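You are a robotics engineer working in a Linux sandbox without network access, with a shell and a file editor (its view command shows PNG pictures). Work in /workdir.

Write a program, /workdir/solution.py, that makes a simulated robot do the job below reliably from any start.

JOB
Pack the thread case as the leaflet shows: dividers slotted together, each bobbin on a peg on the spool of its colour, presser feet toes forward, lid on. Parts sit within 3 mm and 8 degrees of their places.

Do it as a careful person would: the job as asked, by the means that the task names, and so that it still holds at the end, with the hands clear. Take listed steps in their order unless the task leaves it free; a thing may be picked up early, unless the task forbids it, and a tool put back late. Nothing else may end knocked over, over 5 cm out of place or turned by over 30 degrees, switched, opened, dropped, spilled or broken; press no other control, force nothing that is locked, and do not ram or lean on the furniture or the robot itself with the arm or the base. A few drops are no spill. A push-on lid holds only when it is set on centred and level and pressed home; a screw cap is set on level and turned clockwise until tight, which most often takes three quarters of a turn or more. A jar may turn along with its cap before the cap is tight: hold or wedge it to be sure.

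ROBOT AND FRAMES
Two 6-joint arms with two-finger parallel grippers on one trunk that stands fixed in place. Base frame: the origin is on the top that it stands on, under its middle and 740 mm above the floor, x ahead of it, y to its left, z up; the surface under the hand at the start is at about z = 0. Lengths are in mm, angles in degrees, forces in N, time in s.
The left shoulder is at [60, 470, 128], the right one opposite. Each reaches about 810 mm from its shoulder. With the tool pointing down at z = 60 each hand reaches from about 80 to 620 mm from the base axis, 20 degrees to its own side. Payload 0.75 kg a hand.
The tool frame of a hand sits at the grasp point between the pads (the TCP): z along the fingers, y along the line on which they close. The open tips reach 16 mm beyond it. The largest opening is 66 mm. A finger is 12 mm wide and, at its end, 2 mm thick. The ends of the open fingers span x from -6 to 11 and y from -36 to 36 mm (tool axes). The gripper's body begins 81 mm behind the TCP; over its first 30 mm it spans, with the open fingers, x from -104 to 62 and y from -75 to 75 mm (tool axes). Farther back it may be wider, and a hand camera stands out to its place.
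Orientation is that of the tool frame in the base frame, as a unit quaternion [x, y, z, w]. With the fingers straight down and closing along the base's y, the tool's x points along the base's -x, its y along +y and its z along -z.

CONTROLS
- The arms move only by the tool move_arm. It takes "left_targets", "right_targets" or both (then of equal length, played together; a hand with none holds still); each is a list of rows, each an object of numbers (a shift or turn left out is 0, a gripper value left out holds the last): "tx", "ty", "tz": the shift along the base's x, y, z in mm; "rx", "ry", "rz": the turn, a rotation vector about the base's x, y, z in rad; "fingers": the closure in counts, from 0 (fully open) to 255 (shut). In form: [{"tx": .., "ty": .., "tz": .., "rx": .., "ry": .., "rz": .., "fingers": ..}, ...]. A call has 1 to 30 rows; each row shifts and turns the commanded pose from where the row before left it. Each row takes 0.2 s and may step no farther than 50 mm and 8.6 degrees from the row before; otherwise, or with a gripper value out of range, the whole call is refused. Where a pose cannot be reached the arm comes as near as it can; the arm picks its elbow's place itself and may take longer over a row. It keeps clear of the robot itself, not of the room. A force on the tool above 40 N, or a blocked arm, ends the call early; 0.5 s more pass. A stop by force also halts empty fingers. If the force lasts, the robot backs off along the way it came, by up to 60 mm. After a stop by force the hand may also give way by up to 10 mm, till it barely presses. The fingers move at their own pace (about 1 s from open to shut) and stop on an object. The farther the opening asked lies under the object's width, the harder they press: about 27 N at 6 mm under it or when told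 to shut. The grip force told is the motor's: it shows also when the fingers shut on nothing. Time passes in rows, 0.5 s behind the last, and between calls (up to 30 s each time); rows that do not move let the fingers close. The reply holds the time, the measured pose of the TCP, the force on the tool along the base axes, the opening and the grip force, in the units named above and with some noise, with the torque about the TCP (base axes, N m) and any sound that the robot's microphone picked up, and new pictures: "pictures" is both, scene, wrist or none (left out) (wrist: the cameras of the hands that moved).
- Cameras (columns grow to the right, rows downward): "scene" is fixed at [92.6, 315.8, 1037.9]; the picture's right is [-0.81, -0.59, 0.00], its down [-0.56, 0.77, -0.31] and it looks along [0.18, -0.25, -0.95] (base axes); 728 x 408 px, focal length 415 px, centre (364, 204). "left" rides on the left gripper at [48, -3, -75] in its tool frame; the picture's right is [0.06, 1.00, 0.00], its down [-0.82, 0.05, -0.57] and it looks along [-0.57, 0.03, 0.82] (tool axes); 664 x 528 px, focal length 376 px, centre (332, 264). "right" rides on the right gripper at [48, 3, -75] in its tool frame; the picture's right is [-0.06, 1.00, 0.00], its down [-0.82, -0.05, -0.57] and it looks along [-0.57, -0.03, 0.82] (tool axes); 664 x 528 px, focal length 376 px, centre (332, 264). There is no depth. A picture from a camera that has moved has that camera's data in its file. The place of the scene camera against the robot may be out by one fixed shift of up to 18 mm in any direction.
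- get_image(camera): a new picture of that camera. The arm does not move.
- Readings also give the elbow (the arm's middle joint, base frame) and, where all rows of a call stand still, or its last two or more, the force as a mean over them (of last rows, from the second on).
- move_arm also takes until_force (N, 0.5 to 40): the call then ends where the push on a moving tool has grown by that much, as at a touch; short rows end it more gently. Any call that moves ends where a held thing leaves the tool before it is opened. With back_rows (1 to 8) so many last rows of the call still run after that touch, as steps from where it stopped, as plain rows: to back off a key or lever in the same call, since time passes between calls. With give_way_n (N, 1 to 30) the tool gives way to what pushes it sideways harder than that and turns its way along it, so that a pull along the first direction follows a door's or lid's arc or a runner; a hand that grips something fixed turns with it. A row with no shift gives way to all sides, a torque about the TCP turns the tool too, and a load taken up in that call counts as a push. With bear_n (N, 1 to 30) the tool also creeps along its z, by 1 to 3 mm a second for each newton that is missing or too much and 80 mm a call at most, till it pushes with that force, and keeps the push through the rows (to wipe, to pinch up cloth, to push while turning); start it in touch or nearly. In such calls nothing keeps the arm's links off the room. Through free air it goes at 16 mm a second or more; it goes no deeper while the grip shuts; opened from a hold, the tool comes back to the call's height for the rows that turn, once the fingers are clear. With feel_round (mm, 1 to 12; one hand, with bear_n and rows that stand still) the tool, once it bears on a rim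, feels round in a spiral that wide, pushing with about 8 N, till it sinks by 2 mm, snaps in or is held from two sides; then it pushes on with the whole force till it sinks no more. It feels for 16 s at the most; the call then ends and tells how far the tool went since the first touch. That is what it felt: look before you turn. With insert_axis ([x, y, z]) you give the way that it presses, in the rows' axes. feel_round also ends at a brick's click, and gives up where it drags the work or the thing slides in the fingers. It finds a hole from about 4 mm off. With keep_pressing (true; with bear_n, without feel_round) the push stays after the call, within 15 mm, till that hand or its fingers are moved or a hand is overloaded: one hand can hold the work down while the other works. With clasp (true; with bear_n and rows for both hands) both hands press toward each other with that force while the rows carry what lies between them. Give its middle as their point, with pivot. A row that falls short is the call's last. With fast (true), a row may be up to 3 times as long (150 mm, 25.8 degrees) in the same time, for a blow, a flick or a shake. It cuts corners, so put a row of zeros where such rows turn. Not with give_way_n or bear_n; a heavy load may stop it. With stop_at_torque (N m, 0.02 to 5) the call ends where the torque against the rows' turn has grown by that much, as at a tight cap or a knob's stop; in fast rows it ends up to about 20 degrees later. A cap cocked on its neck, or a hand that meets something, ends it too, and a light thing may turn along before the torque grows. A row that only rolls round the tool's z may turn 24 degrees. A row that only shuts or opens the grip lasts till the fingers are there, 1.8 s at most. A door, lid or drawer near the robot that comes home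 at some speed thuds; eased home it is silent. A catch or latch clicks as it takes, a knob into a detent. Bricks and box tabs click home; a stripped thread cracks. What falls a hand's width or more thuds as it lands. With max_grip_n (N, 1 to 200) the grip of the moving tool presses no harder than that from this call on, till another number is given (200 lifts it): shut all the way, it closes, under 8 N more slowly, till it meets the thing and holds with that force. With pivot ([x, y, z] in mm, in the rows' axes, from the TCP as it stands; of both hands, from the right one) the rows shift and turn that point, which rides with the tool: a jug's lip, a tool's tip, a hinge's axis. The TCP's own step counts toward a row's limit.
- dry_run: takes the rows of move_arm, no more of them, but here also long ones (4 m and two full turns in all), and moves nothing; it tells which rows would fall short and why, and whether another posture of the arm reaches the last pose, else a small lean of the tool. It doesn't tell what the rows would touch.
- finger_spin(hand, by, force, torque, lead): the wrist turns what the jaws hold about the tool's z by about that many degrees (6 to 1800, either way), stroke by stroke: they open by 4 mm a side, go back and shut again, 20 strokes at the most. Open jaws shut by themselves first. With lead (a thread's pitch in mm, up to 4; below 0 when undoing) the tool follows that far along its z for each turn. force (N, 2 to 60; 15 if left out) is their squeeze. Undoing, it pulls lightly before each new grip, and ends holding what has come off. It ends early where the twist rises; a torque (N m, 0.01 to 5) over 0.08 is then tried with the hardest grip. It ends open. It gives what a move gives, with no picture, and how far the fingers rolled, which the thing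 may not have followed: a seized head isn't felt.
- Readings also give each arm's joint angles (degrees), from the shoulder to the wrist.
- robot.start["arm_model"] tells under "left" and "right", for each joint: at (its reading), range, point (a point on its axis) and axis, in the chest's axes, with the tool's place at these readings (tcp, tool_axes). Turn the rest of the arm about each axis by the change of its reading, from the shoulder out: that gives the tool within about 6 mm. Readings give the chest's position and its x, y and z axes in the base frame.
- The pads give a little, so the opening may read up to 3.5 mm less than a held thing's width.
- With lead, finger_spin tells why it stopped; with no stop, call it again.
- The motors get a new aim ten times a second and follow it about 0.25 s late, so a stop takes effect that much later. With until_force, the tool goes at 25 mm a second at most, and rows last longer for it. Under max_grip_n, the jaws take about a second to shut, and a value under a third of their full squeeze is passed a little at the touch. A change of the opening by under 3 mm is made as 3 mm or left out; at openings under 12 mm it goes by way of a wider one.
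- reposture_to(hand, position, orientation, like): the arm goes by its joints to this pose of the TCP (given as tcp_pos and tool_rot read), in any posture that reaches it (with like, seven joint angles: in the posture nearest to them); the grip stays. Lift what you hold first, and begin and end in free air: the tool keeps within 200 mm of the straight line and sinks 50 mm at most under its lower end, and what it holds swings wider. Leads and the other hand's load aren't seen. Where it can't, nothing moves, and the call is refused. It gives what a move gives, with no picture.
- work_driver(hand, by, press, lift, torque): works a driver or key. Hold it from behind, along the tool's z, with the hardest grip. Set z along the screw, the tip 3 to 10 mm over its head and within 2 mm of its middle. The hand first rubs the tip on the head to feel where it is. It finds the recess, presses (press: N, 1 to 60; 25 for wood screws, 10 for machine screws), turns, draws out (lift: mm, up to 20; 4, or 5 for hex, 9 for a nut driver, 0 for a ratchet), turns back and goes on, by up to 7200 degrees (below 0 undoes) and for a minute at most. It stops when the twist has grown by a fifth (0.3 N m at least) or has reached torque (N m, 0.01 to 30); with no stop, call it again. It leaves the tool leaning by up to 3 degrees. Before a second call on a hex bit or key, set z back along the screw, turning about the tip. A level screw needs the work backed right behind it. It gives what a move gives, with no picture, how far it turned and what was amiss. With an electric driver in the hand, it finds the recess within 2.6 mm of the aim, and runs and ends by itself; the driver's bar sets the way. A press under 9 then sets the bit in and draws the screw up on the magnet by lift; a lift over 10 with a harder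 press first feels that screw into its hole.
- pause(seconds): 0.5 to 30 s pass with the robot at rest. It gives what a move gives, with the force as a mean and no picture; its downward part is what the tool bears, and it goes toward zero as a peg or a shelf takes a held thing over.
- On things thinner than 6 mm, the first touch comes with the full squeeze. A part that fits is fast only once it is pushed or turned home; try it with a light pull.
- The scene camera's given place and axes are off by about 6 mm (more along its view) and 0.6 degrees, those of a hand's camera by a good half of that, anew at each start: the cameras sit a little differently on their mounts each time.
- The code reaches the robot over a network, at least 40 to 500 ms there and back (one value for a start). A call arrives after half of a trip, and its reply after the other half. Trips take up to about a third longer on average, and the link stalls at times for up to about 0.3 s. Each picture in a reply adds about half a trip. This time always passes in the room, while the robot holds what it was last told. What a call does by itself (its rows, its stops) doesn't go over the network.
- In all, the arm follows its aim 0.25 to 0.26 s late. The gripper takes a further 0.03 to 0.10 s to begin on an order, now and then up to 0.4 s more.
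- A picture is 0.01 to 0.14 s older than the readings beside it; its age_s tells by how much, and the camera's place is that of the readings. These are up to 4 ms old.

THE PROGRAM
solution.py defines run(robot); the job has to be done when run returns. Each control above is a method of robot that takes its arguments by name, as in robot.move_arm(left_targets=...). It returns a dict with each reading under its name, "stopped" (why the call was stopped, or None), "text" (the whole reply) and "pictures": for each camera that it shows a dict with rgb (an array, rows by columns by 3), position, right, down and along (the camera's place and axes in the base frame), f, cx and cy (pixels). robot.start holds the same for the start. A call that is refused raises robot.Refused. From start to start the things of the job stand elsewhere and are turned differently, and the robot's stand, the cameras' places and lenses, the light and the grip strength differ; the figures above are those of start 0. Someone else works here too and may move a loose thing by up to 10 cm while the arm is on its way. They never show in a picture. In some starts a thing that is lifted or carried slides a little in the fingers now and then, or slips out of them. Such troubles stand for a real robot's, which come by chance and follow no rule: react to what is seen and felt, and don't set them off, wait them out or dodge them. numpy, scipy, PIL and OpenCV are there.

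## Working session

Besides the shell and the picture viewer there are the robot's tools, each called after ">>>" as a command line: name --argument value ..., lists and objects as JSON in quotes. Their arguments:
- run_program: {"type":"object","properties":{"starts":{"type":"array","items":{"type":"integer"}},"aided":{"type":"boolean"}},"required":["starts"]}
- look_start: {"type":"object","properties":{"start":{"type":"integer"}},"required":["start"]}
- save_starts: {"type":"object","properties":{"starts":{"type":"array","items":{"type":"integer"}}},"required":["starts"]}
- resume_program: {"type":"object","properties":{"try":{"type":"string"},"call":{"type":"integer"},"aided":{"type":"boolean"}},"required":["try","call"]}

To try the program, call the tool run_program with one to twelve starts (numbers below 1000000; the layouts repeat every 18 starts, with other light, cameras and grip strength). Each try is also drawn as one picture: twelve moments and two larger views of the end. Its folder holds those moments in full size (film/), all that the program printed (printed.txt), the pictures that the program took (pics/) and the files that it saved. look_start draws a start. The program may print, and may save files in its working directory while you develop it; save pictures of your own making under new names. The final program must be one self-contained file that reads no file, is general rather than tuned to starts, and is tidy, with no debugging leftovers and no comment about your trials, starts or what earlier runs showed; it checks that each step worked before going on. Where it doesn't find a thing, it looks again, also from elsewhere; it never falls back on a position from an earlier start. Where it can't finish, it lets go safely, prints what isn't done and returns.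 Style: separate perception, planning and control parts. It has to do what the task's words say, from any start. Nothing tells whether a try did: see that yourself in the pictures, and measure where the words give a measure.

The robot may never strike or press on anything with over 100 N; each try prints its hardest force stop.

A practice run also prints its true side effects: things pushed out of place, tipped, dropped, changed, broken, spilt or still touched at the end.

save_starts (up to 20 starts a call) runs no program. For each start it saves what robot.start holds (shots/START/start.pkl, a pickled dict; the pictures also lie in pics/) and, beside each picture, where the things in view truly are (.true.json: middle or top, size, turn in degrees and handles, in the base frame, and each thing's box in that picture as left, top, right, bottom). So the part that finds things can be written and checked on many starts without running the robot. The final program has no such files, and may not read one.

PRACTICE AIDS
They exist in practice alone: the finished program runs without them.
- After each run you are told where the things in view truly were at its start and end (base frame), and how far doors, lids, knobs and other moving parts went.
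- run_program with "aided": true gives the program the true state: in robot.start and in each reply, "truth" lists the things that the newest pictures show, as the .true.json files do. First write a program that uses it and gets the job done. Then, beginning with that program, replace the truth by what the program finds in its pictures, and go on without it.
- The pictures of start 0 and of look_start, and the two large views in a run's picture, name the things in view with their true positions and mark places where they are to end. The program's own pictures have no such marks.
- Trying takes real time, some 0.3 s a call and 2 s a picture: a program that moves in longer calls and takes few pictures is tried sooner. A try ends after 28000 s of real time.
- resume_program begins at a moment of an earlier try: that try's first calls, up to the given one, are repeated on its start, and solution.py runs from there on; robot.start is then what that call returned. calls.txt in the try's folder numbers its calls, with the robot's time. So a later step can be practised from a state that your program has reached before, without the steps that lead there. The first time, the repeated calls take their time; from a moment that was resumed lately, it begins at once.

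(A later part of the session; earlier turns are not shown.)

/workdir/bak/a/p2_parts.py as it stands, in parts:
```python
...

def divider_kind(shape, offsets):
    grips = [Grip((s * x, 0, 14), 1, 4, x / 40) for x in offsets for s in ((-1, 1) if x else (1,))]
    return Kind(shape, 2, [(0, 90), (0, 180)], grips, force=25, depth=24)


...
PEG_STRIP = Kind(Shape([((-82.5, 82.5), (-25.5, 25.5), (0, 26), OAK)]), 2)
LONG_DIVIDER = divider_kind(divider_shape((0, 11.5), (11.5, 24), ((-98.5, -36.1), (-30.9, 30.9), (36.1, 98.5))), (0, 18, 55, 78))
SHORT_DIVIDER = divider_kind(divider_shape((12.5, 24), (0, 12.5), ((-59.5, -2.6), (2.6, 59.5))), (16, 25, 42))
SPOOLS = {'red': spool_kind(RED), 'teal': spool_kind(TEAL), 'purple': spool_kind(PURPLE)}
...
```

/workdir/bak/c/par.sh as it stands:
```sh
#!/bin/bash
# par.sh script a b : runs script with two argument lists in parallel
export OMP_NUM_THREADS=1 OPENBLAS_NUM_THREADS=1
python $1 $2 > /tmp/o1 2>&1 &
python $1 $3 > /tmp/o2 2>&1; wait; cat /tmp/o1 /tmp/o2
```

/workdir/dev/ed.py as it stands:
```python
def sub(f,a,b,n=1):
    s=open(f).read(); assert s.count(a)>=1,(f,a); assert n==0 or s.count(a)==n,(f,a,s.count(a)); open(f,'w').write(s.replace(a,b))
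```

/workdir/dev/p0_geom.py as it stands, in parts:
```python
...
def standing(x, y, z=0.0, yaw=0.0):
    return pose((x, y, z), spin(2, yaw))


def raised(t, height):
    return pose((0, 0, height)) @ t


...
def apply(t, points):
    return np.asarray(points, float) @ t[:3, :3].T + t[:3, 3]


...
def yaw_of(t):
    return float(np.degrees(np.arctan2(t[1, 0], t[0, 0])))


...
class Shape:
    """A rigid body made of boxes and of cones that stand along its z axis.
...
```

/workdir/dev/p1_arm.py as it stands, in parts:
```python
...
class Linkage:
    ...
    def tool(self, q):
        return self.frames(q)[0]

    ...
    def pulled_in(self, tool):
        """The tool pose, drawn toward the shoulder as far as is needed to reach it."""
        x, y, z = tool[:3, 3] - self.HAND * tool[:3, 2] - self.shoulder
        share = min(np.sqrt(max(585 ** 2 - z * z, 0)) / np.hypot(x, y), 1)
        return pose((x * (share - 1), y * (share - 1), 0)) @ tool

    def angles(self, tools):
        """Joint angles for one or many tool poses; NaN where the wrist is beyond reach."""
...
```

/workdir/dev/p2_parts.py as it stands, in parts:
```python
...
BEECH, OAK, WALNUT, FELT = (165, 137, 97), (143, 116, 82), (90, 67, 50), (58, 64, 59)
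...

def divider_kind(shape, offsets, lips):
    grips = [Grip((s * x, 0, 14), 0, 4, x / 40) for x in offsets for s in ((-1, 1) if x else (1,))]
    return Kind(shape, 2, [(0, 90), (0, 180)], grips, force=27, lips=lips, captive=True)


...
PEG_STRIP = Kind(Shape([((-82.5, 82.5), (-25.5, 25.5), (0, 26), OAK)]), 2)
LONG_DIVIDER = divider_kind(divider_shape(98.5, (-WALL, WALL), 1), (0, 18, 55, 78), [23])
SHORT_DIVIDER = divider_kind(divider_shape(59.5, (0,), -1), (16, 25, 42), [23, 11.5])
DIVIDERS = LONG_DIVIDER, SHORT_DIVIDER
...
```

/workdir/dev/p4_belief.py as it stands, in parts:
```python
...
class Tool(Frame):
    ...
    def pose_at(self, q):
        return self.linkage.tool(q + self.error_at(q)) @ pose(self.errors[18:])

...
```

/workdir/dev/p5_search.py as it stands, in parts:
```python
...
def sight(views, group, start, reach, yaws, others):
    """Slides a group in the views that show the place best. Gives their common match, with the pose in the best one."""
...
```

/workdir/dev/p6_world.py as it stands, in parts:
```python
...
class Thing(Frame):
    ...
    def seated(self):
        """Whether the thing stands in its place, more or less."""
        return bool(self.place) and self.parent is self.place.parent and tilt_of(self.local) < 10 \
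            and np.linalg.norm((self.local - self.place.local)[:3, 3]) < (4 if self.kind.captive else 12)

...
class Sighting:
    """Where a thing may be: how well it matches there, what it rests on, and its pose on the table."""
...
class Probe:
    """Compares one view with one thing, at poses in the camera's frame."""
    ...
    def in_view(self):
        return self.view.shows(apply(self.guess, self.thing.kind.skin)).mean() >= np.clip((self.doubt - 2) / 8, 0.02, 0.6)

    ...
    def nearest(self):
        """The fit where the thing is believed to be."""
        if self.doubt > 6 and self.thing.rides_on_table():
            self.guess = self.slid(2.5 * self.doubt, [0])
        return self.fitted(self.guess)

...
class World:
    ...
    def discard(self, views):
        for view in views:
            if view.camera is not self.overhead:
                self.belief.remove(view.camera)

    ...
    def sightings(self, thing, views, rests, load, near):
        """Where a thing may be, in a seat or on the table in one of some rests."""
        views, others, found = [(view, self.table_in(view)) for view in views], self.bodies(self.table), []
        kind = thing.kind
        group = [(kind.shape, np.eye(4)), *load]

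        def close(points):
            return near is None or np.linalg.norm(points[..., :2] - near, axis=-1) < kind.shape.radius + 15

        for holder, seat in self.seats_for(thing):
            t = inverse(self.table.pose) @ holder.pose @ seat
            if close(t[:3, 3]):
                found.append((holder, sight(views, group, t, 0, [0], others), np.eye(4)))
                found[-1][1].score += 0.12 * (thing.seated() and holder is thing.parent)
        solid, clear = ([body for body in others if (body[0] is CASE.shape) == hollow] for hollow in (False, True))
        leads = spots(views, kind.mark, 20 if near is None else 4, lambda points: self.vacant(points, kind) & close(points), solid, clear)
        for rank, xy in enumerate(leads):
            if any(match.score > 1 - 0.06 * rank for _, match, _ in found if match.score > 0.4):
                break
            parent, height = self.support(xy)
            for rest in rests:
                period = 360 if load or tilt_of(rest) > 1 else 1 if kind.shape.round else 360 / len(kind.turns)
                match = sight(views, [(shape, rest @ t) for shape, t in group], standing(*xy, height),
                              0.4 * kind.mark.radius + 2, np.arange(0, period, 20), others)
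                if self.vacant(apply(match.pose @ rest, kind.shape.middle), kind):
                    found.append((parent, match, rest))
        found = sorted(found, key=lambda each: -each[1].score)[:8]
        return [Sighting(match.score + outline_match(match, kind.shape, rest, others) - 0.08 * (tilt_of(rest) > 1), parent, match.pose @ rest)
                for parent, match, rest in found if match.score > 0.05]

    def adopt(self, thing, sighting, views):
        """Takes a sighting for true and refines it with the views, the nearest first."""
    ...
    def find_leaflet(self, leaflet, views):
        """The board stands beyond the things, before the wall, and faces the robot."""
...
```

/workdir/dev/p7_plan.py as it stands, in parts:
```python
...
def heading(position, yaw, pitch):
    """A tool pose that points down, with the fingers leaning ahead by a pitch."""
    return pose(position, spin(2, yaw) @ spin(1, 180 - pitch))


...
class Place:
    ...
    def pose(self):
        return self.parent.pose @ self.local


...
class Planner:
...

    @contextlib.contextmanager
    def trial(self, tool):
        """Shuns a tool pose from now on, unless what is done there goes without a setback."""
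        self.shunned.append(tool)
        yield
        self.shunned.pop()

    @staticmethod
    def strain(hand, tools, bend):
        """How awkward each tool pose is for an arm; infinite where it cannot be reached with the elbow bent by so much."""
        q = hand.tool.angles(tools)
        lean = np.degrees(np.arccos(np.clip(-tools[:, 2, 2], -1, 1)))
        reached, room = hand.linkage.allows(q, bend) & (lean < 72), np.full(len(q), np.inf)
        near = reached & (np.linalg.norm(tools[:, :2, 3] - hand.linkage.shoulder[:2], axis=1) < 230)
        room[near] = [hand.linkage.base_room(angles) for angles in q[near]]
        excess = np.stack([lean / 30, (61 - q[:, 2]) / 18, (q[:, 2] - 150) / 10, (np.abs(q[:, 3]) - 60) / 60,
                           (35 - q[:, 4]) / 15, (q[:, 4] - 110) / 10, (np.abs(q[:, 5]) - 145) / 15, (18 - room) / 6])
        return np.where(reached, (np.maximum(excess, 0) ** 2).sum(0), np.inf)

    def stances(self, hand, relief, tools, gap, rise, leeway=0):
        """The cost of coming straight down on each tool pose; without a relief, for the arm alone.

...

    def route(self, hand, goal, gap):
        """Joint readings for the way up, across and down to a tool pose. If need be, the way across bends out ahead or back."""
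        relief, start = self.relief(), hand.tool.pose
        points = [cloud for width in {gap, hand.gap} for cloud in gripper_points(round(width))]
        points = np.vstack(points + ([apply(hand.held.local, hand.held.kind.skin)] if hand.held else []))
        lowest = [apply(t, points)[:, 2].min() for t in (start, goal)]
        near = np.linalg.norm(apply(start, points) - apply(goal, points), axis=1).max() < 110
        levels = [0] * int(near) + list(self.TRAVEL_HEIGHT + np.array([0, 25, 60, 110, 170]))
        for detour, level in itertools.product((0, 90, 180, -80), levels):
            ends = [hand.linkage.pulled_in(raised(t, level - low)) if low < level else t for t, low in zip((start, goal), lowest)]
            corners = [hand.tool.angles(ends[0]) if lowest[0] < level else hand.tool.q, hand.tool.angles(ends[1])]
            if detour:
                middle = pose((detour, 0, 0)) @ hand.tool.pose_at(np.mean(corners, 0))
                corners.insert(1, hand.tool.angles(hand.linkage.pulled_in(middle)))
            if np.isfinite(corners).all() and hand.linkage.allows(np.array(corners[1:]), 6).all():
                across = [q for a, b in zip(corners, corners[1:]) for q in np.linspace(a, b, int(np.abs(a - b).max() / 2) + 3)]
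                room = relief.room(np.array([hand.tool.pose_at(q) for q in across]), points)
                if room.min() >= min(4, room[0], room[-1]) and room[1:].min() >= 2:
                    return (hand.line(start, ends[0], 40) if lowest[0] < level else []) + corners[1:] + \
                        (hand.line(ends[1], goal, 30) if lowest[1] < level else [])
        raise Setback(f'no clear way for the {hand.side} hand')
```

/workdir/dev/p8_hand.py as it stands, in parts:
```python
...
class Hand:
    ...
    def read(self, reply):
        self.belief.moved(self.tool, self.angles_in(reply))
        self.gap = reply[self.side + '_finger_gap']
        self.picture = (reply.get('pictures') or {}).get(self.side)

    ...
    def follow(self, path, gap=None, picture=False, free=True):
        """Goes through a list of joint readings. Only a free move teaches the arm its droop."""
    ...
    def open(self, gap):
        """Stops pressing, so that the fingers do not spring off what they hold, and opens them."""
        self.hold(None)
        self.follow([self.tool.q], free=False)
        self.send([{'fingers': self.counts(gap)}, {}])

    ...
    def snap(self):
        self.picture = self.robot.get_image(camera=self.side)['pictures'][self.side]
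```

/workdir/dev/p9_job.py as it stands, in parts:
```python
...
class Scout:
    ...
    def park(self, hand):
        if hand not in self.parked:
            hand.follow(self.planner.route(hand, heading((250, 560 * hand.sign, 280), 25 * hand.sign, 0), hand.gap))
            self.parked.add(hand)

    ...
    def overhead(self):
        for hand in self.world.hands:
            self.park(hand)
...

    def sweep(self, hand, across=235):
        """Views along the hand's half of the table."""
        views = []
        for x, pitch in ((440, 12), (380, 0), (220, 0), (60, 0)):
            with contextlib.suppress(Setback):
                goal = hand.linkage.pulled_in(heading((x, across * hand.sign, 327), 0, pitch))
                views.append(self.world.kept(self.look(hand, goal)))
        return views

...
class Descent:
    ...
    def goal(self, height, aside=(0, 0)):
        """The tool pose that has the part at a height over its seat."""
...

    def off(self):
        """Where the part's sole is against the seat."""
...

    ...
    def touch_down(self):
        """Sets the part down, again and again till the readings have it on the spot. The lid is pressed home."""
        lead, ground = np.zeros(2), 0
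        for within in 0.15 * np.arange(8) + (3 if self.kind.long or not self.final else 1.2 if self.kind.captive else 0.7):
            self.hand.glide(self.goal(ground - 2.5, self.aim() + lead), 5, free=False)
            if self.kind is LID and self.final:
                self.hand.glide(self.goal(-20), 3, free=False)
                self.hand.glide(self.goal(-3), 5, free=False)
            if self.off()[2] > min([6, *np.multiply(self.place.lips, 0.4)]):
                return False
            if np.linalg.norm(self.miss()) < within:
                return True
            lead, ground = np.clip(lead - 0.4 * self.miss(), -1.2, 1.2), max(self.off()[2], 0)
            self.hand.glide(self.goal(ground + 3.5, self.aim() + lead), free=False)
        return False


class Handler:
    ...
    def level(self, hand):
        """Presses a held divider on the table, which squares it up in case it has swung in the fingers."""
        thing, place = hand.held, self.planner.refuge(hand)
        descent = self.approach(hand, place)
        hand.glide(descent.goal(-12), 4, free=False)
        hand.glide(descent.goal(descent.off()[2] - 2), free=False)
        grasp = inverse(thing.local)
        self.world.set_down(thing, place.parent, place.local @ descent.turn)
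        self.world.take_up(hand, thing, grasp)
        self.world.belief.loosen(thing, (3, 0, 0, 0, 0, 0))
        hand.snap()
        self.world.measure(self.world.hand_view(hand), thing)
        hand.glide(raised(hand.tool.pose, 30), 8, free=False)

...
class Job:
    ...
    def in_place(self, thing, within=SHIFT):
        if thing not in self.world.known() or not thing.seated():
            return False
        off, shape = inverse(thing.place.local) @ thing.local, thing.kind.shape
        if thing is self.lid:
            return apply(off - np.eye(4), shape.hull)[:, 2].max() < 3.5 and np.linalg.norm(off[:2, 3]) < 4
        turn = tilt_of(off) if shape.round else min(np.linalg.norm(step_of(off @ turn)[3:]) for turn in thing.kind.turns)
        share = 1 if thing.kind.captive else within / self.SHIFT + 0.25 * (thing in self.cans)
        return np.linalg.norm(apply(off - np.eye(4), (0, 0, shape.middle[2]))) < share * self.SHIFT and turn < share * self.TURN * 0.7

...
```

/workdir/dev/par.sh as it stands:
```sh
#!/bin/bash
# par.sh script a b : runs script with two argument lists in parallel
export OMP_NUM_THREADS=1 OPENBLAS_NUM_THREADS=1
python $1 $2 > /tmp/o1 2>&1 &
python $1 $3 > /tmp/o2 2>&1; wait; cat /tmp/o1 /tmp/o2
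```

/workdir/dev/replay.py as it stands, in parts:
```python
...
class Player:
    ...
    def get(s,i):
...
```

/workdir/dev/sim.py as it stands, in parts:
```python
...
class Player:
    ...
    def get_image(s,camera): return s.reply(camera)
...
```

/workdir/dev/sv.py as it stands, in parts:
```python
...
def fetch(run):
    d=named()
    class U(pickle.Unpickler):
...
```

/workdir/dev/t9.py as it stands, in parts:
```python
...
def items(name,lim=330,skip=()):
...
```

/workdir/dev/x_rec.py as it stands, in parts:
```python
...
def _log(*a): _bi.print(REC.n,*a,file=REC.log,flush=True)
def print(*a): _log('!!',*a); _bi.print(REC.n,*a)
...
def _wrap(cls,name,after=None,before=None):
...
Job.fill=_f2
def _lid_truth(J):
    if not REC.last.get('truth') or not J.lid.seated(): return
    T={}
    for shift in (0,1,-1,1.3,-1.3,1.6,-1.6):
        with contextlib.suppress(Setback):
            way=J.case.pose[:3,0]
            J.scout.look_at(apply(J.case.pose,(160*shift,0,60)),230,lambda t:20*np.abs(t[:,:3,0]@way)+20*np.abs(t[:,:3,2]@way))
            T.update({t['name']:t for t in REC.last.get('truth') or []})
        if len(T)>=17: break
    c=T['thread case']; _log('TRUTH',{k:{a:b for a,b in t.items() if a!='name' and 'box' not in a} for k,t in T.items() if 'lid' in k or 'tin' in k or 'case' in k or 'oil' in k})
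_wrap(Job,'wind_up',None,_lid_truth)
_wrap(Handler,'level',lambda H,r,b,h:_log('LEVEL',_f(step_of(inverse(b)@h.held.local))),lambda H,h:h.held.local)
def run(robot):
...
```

View /workdir/v/a.png

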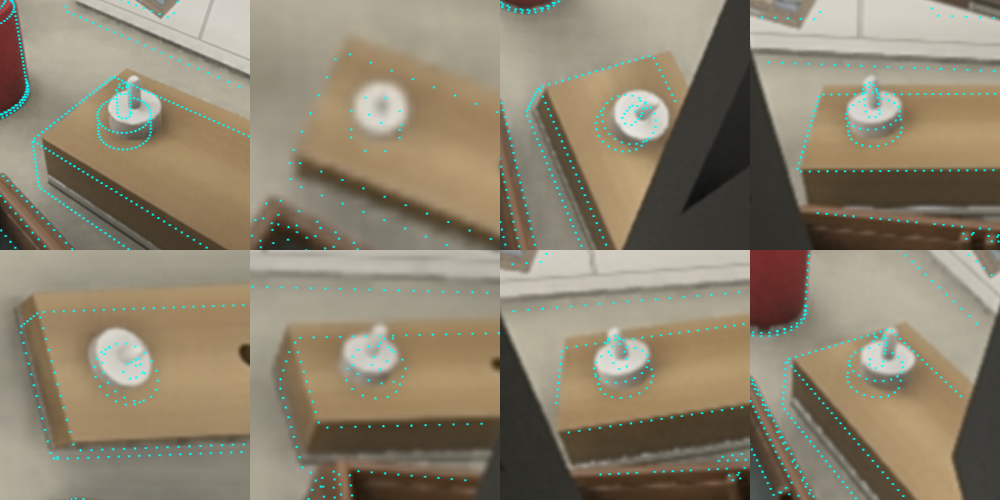

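```bash
cd /workdir/dev && python - <<'EOF'
from ed import sub
sub('p6_world.py','sight(views, group, t, 0, [0], others)','sight(views, group, t, 7 * kind.shape.round, [0], others)')
sub('p2_parts.py','(0, 18, 55, 78), [23])','(0, 18, 55, 78))')
sub('p2_parts.py','(16, 25, 42), [23, 11.5])','(16, 25, 42))')
sub('p2_parts.py','def divider_kind(shape, offsets, lips):','def divider_kind(shape, offsets):')
sub('p2_parts.py','force=27, lips=lips, captive','force=27, lips=[23, 11.5], captive')
f='p9_job.py'
sub(f,'(3 if self.kind.long or not self.final else','(6 if self.kind.long or not self.final else')
sub(f,'descent.goal(-12), 4','descent.goal(-9), 4')
sub(f,'.max() < 3.5 and np.linalg.norm(off[:2, 3]) < 4','.max() < 5.5 and np.linalg.norm(off[:2, 3]) < 4.5')
sub('p7_plan.py','''            ends = [hand.linkage.pulled_in(raised(t, level - low)) if''','''            ends = [self.within_reach(hand, raised(t, level - low)) if''')
sub('p7_plan.py','''    def route(''','''    @staticmethod
    def within_reach(hand, tool):
        """A pose near a tool pose that the arm's length and the ranges of its joints allow."""
        q = hand.tool.angles(hand.linkage.pulled_in(tool))
        return hand.tool.pose_at(np.clip(q, hand.linkage.low + 5, hand.linkage.high - 5))

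    def route(''')
sub('p7_plan.py','hand.tool.angles(hand.linkage.pulled_in(middle))','hand.tool.angles(self.within_reach(hand, middle))')
sub(f,'hand.linkage.pulled_in(','self.planner.within_reach(hand, ',0)
s=open('x_rec.py').read(); a=s.index('def _lid_truth'); b=s.index("_wrap(Job,'wind_up'")
s=s[:a]+'''def _lid_truth(J):
    if not REC.last.get('truth') or not J.lid.seated(): return
    for h in J.hands: J.scout.park(h); h.snap()
    h=J.hands[0]; J.scout.parked.discard(h); eye=J.world.overhead.pose[:3,3]
    for x,y in ((-110,60),(110,60),(-70,90),(70,90),(0,120),(-150,0)):
        with contextlib.suppress(Setback):
            p=apply(J.case.pose,(x,y,60)); p=p+(eye-p)*.3
            h.follow(J.planner.route(h,J.planner.within_reach(h,heading(p-(0,0,100),-60,0)),h.gap))
            T={t['name']:t for t in REC.get_image(camera='scene')['truth']}
            if any('lid' in k for k in T): break
    _log('TRUTH',len(T),{k:[t[a] for a in ('centre','yaw','tilt','foot_top_z')] for k,t in T.items() if 'lid' in k or 'tin' in k or 'case' in k})
'''+s[b:]
open('x_rec.py','w').write(s)
EOF
cat > t.py <<'EOF'
from sv import *
import core
runs=['022_start80','022_start75','022_start73','022_start76','022_start86']
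for dims in eval(sys.argv[1]):
    hx,hy,z0=dims; out=[]
    PEG_STRIP.shape=PEG_STRIP.mark=Shape([((-hx,hx),(-hy,hy),(z0,26),OAK)]+([((-hx,hx),(-hy,hy),(0,z0),(120,118,112))] if z0 else []))
    for run in runs:
        J,views,n=fetch(run); W=J.world; W.find_leaflet(J.leaflet,views); st=J.holders[2]; st.lost=True; st.scale.excess=0
        W.adopt(st,Sighting(1,W.table,standing(*st.local[:2,3],0,yaw_of(st.local))),views); m=[]
        for v in views[1:]:
            P=Probe(W,v,st)
            f=P.in_view() and P.nearest()
            if f: m.append((f.match*f.count,f.count))
        m=np.sum(m,0); out.append('%.2f(%.0f %.0f %.0f)'%(m[0]/m[1],*st.pose[:2,3],yaw_of(st.pose)))
    print(dims,*out,flush=True)
EOF
./par.sh t.py "[(82.5,25.5,0),(85,25.5,0),(87.5,25.5,0),(85,24,0)]" "[(82.5,25.5,6),(85,25.5,6),(85,27.5,6),(82.5,27.5,0)]"
```

```text
(82.5, 25.5, 0) 0.29(418 18 95) 0.41(500 60 86) 0.49(503 -47 90) 0.51(484 -50 90) 0.52(480 -10 84)
(85, 25.5, 0) 0.31(418 15 94) 0.36(499 63 86) 0.42(503 -50 91) 0.44(484 -53 90) 0.47(480 -13 84)
(87.5, 25.5, 0) 0.27(419 13 95) 0.35(500 65 86) 0.41(503 -43 90) 0.43(483 -56 91) 0.43(479 -15 84)
(85, 24, 0) 0.27(418 15 95) 0.34(494 64 86) 0.42(504 -50 90) 0.44(482 -53 90) 0.45(479 -13 83)
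(82.5, 25.5, 6) 0.28(418 18 95) 0.28(500 60 86) 0.31(503 -47 90) 0.46(484 -50 90) 0.48(480 -10 84)
(85, 25.5, 6) 0.27(418 15 95) 0.33(495 63 86) 0.27(503 -50 91) 0.41(484 -53 90) 0.43(480 -13 84)
(85, 27.5, 6) 0.40(421 15 94) 0.40(498 63 86) 0.48(500 -50 90) 0.47(486 -53 90) 0.48(482 -13 84)
(82.5, 27.5, 0) 0.47(421 18 94) 0.50(498 61 86) 0.62(500 -47 90) 0.61(486 -50 90) 0.60(483 -11 84)
```

```bash
cd /workdir/dev && ./lg 022_start83 262 345 'settle|g miss|m case' | cut -c1-90 | awk '/peck failed/{printf "%s ",$0; next}{print}' | sed 's/[0-9]* peck failed//g'; echo;  ./lg 022_start73 318 385 'settle|g miss|m case|divider' | cut -c1-90 | awk '/peck failed/{printf "%s ",$0; next}{print}' | sed 's/[0-9]* peck failed//g'
```

```text
 [0 0]  [0 0]  [1.0 -.4]  [-1.0 .4]  [-.4 -1.0]  [.4 1.0]  [2.0 .8]  [-2.0 -.8]  [.8 -2.0]  [-.8 2.0]  [2.1 -.9]  [-2.1 .9]  [-.9 -2.1] 306 m purple bobbin False .14 -.34 w29 SHIFT .11/23>.14/172 
306 m purple spool .24 .25 w2 SHIFT .10/128>.24/113 [2.7 2.4 -.1 -.1 0 .5]
306 m peg None 05 07 w0 
306 true-est [1.2 .5 1.0]
307 !! the purple bobbin does not go home
311 m purple bobbin .28 .73 w30 [0 0 .2 .3 .1 0]
311 m purple spool .61 00 w0 SHIFT .14/42>.61/12 [2.8 -2.6 0 0 0 0]
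311 m peg None 00 00 w0 
311 true-est [2.6 -4.0 2.1]
312 m purple bobbin .24 .67 w30 [0 0 .2 .1 0 0]
312 m purple spool .34 .29 w2 SHIFT 09/52>.34/68 [-2.9 3.3 0 0 0 -.2]
312 m peg None 00 -3.16 w0 
312 true-est [.5 .1 1.2]
 [0 0]  [0 0]  [.9 .7]  [-.9 -.7]  [.7 -.9] 336 m purple bobbin .25 -.33 w27 [-.1 .2 -.5 -.4 -.2 0]
336 m purple spool .22 .30 w3 [1.3 -.6 0 -.1 -.1 1.4]
336 m peg .20 .18 w0 [0 0 0 0 0 .2]
336 true-est [1.5 -.7 1.4]
336 opening +14
340 m purple spool .28 .27 w11 [-.5 0 .4 -.1 0 .6]
340 m peg None 00 .29 w0 
340 m purple bobbin .31 -.15 w40 [0 0 .3 0 0 -.1]
340 put off [-.5 .4 .1 0 0]
340 BRING foot block clock 753.4 cpu 264 real 1820
340 PICK foot block right cost .8 [232.1 -345.9 -2.3] grip [0 0 34.0] 90 lean 0 to case
343 m foot block .53 .74 w40 [1.2 -.2 1.6 .1 -.1 .3]
344 m foot block .50 .56 w40 [.4 -.2 .4 -.1 0 0]

318 m white foot .40 .50 w40 [-.7 0 .4 -.2 0 -1.2]
319 m white foot .33 .32 w40 [-.4 -.1 .5 -.1 0 -.2]
322 picked gap 10.3 [0 0 .3 0 0 0]
323 m white foot .33 .53 w21 [-.5 .1 -1.7 -.1 -1.7 .4]
323 m foot block .29 .53 w15 [.2 -.1 -.2 0 0 0]
323 true-est [.8 -.2 -2.6]
324 m white foot .40 .52 w21 [.1 -.1 -.3 0 .1 -.1]
324 m foot block .30 .52 w7 [.2 .1 .2 0 0 0]
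324 true-est [1.0 .4 -2.5]
 [0 0]  [0 0]  [1.1 .1]  [-1.1 -.1]  [.1 -1.1]  [-.1 1.1]  [1.4 1.6]  [-1.4 -1.6]  [1.6 -1.4]  [-1.6 1.4]  [2.3 .2]  [-2.3 -.2]  [.2 -2.3]  [-.2 2.3] 363 !! the white foot does not go home
366 m white foot .34 .50 w21 [.2 -.3 -.3 -.6 .1 -.4]
366 m foot block .28 .34 w14 [1.9 .8 0 0 0 -1.6]
366 true-est [1.0 1.0 -1.9]
367 m white foot .38 .52 w21 [-.1 0 .2 .1 .3 .1]
367 m foot block .29 .40 w7 [.1 .1 .1 -.1 0 -.1]
367 true-est [1.3 .5 -2.0]
 [0 0]  [0 0]  [1.1 0] 380 m white foot .37 -.13 w10 [-.8 -.2 .6 -.5 3.6 .4]
380 m foot block .33 .45 w7 [0 -.5 .2 -.1 0 -.5]
380 true-est [.8 -.1 -2.3]
380 opening +14
384 m foot block .27 .31 w17 [.1 -.1 -.1 0 0 .1]
384 m white foot .45 03 w30 [.2 -.1 -.4 0 -.2 .3]
384 put off [-.4 -.6 -.1 .1 .3]
384 BRING black foot clock 867.3 cpu 271 real 2083
384 PICK black foot right cost .8 [413.0 -49.2 -2.0] grip [0 5.4 27.0] 0 lean 0 to foot bl
385 m black foot .40 .36 w40 [-1.1 1.0 .3 .2 .1 .1]
```

```bash
cd /workdir/dev && ./par.sh t.py "[(82.5,28.2,0),(83.2,27.5,0)]" "[(81.8,27.5,0),(82.5,29,0)]"; ./lg 022_start83 249 268 'settle' | cut -c1-100; ./lg 022_start83 148 157 'settle' | cut -c1-100; cat multi.py | head -3 | cut -c1-200; python multi.py 330 022_83/258:purple 022_83/259:purple 022_83/311:purple
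```

```text
(82.5, 28.2, 0) 0.38(420 18 95) 0.50(498 60 86) 0.62(501 -47 90) 0.62(486 -50 90) 0.60(483 -11 84)
(83.2, 27.5, 0) 0.45(421 17 94) 0.49(498 61 86) 0.62(500 -47 90) 0.61(486 -50 90) 0.59(483 -11 84)
(81.8, 27.5, 0) 0.49(421 18 94) 0.51(498 60 86) 0.62(500 -47 90) 0.62(486 -50 90) 0.60(482 -11 84)
(82.5, 29, 0) 0.44(421 18 95) 0.48(497 60 86) 0.61(501 -47 91) 0.60(486 -50 90) 0.59(483 -10 84)
251 m case .44 .62 w4 [-.5 0 0 0 .1 0]
251 m teal spool .25 .50 w15 [.2 .2 0 0 0 0]
251 m peg .48 .14 w1 [0 .1 0 0 0 0]
251 m teal bobbin .25 04 w39 [.2 -.5 0 -.1 0 0]
251 put off [.1 -.2 -.1 0 0]
251 BRING purple bobbin clock 633.1 cpu 252 real 1537
251 PICK purple bobbin left cost 2.3 [191.2 197.8 22.8] grip [0 0 4.0] 0 lean 30 to peg
252 m bobbin strip .65 .73 w27 [-2.4 1.9 -2.0 .6 .1 -.3]
252 m purple bobbin .47 .35 w40 [-.2 -.5 .1 -.1 0 0]
253 m bobbin strip .79 .75 w12 [.2 .7 -.7 0 0 0]
253 m purple bobbin .39 .27 w40 [-.1 .1 .1 0 0 0]
256 g miss [.3 .2 -.4] F [.3 1.0 -6.6]
256 picked gap 23.0 [.1 -.2 -.2 -.1 0 0]
257 m purple bobbin .18 -.19 w30 [-.1 .1 .4 -.1 -.1 0]
257 m case .47 .69 w10 [-1.3 -1.2 1.5 -.2 .1 0]
257 m purple spool .68 00 w0 SHIFT 08/41>.68/14 [-2.4 -3.9 0 0 0 0]
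257 m peg None 00 00 w0 
257 true-est [-2.6 -4.1 2.0]
258 m purple bobbin .20 .50 w30 [0 0 .2 0 0 0]
258 m case .45 .77 w7 [-.2 .4 -.3 .1 .1 0]
258 m purple spool None .17 -.43 w0 SHIFT 09/54>.17/84 
258 m peg None 00 00 w0 
258 true-est [-3.1 -3.4 2.1]
262 g miss [1.5 -2.0 5.2] F [6.1 -8.3 9.4]
262 peck failed [0 0]
264 g miss [2.1 -1.3 5.1] F [3.3 -4.4 7.7]
264 peck failed [0 0]
267 g miss [1.1 -.4 4.9] F [-7.8 12.6 3.0]
267 peck failed [1.0 -.4]
148 g miss [-.4 0 3.5] F [.1 .4 8.8]
149 m purple spool .34 .27 w33 [0 -.2 -.6 0 0 0]
149 m case .41 .39 w2 [-.3 .2 .3 .1 .1 0]
149 true-est [-.5 .9 -1.6]
149 opening +14
153 m case .40 .56 w7 [-.1 .2 -.1 0 .1 -.1]
153 m purple spool .35 .10 w40 [.1 .2 .2 0 0 0]
153 put off [0 -.1 .1 0 0]
153 BRING peg clock 399.7 cpu 185 real 1076
153 PICK peg left cost 1.5 [433.6 66.9 -1.2] grip [0 0 23.7] 0 lean 7 to red spool
155 m peg .64 1.07 w40 [.6 -.1 -.6 .1 -.1 0]
156 m peg False 03 -.64 w40 SHIFT 02/125>03/125 
156 !! the peg is not where it was
# multi.py scale RUN/n:name ... : zooms from several runs, raw above overlay
import sys,subprocess,numpy as np,pickle,cv2
from replay import *Traceback (most recent call last):
  File "/workdir/dev/multi.py", line 13, in <module>
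    p,O=C[run]; im=pic(p.get(n))['rgb']; o=[o for o in O if o[0]==n and name in o[1]][0]; h=o[3]; c=(h.min(0)+h.max(0))/2; r=np.ptp(h,axis=0).max()*.75; kk=k/(2*r)
                   ~~~~~~~~~~~~~^^^^^^^
TypeError: 'NoneType' object is not subscriptable
```

```bash
cd /workdir/dev && wc -l p*.py
```

```text
   175 p0_geom.py
    82 p1_arm.py
   180 p2_parts.py
   225 p3_edges.py
   172 p4_belief.py
   246 p5_search.py
   383 p6_world.py
   266 p7_plan.py
   148 p8_hand.py
   510 p9_job.py
     8 pk.py
    15 plot.py
  2410 total
```

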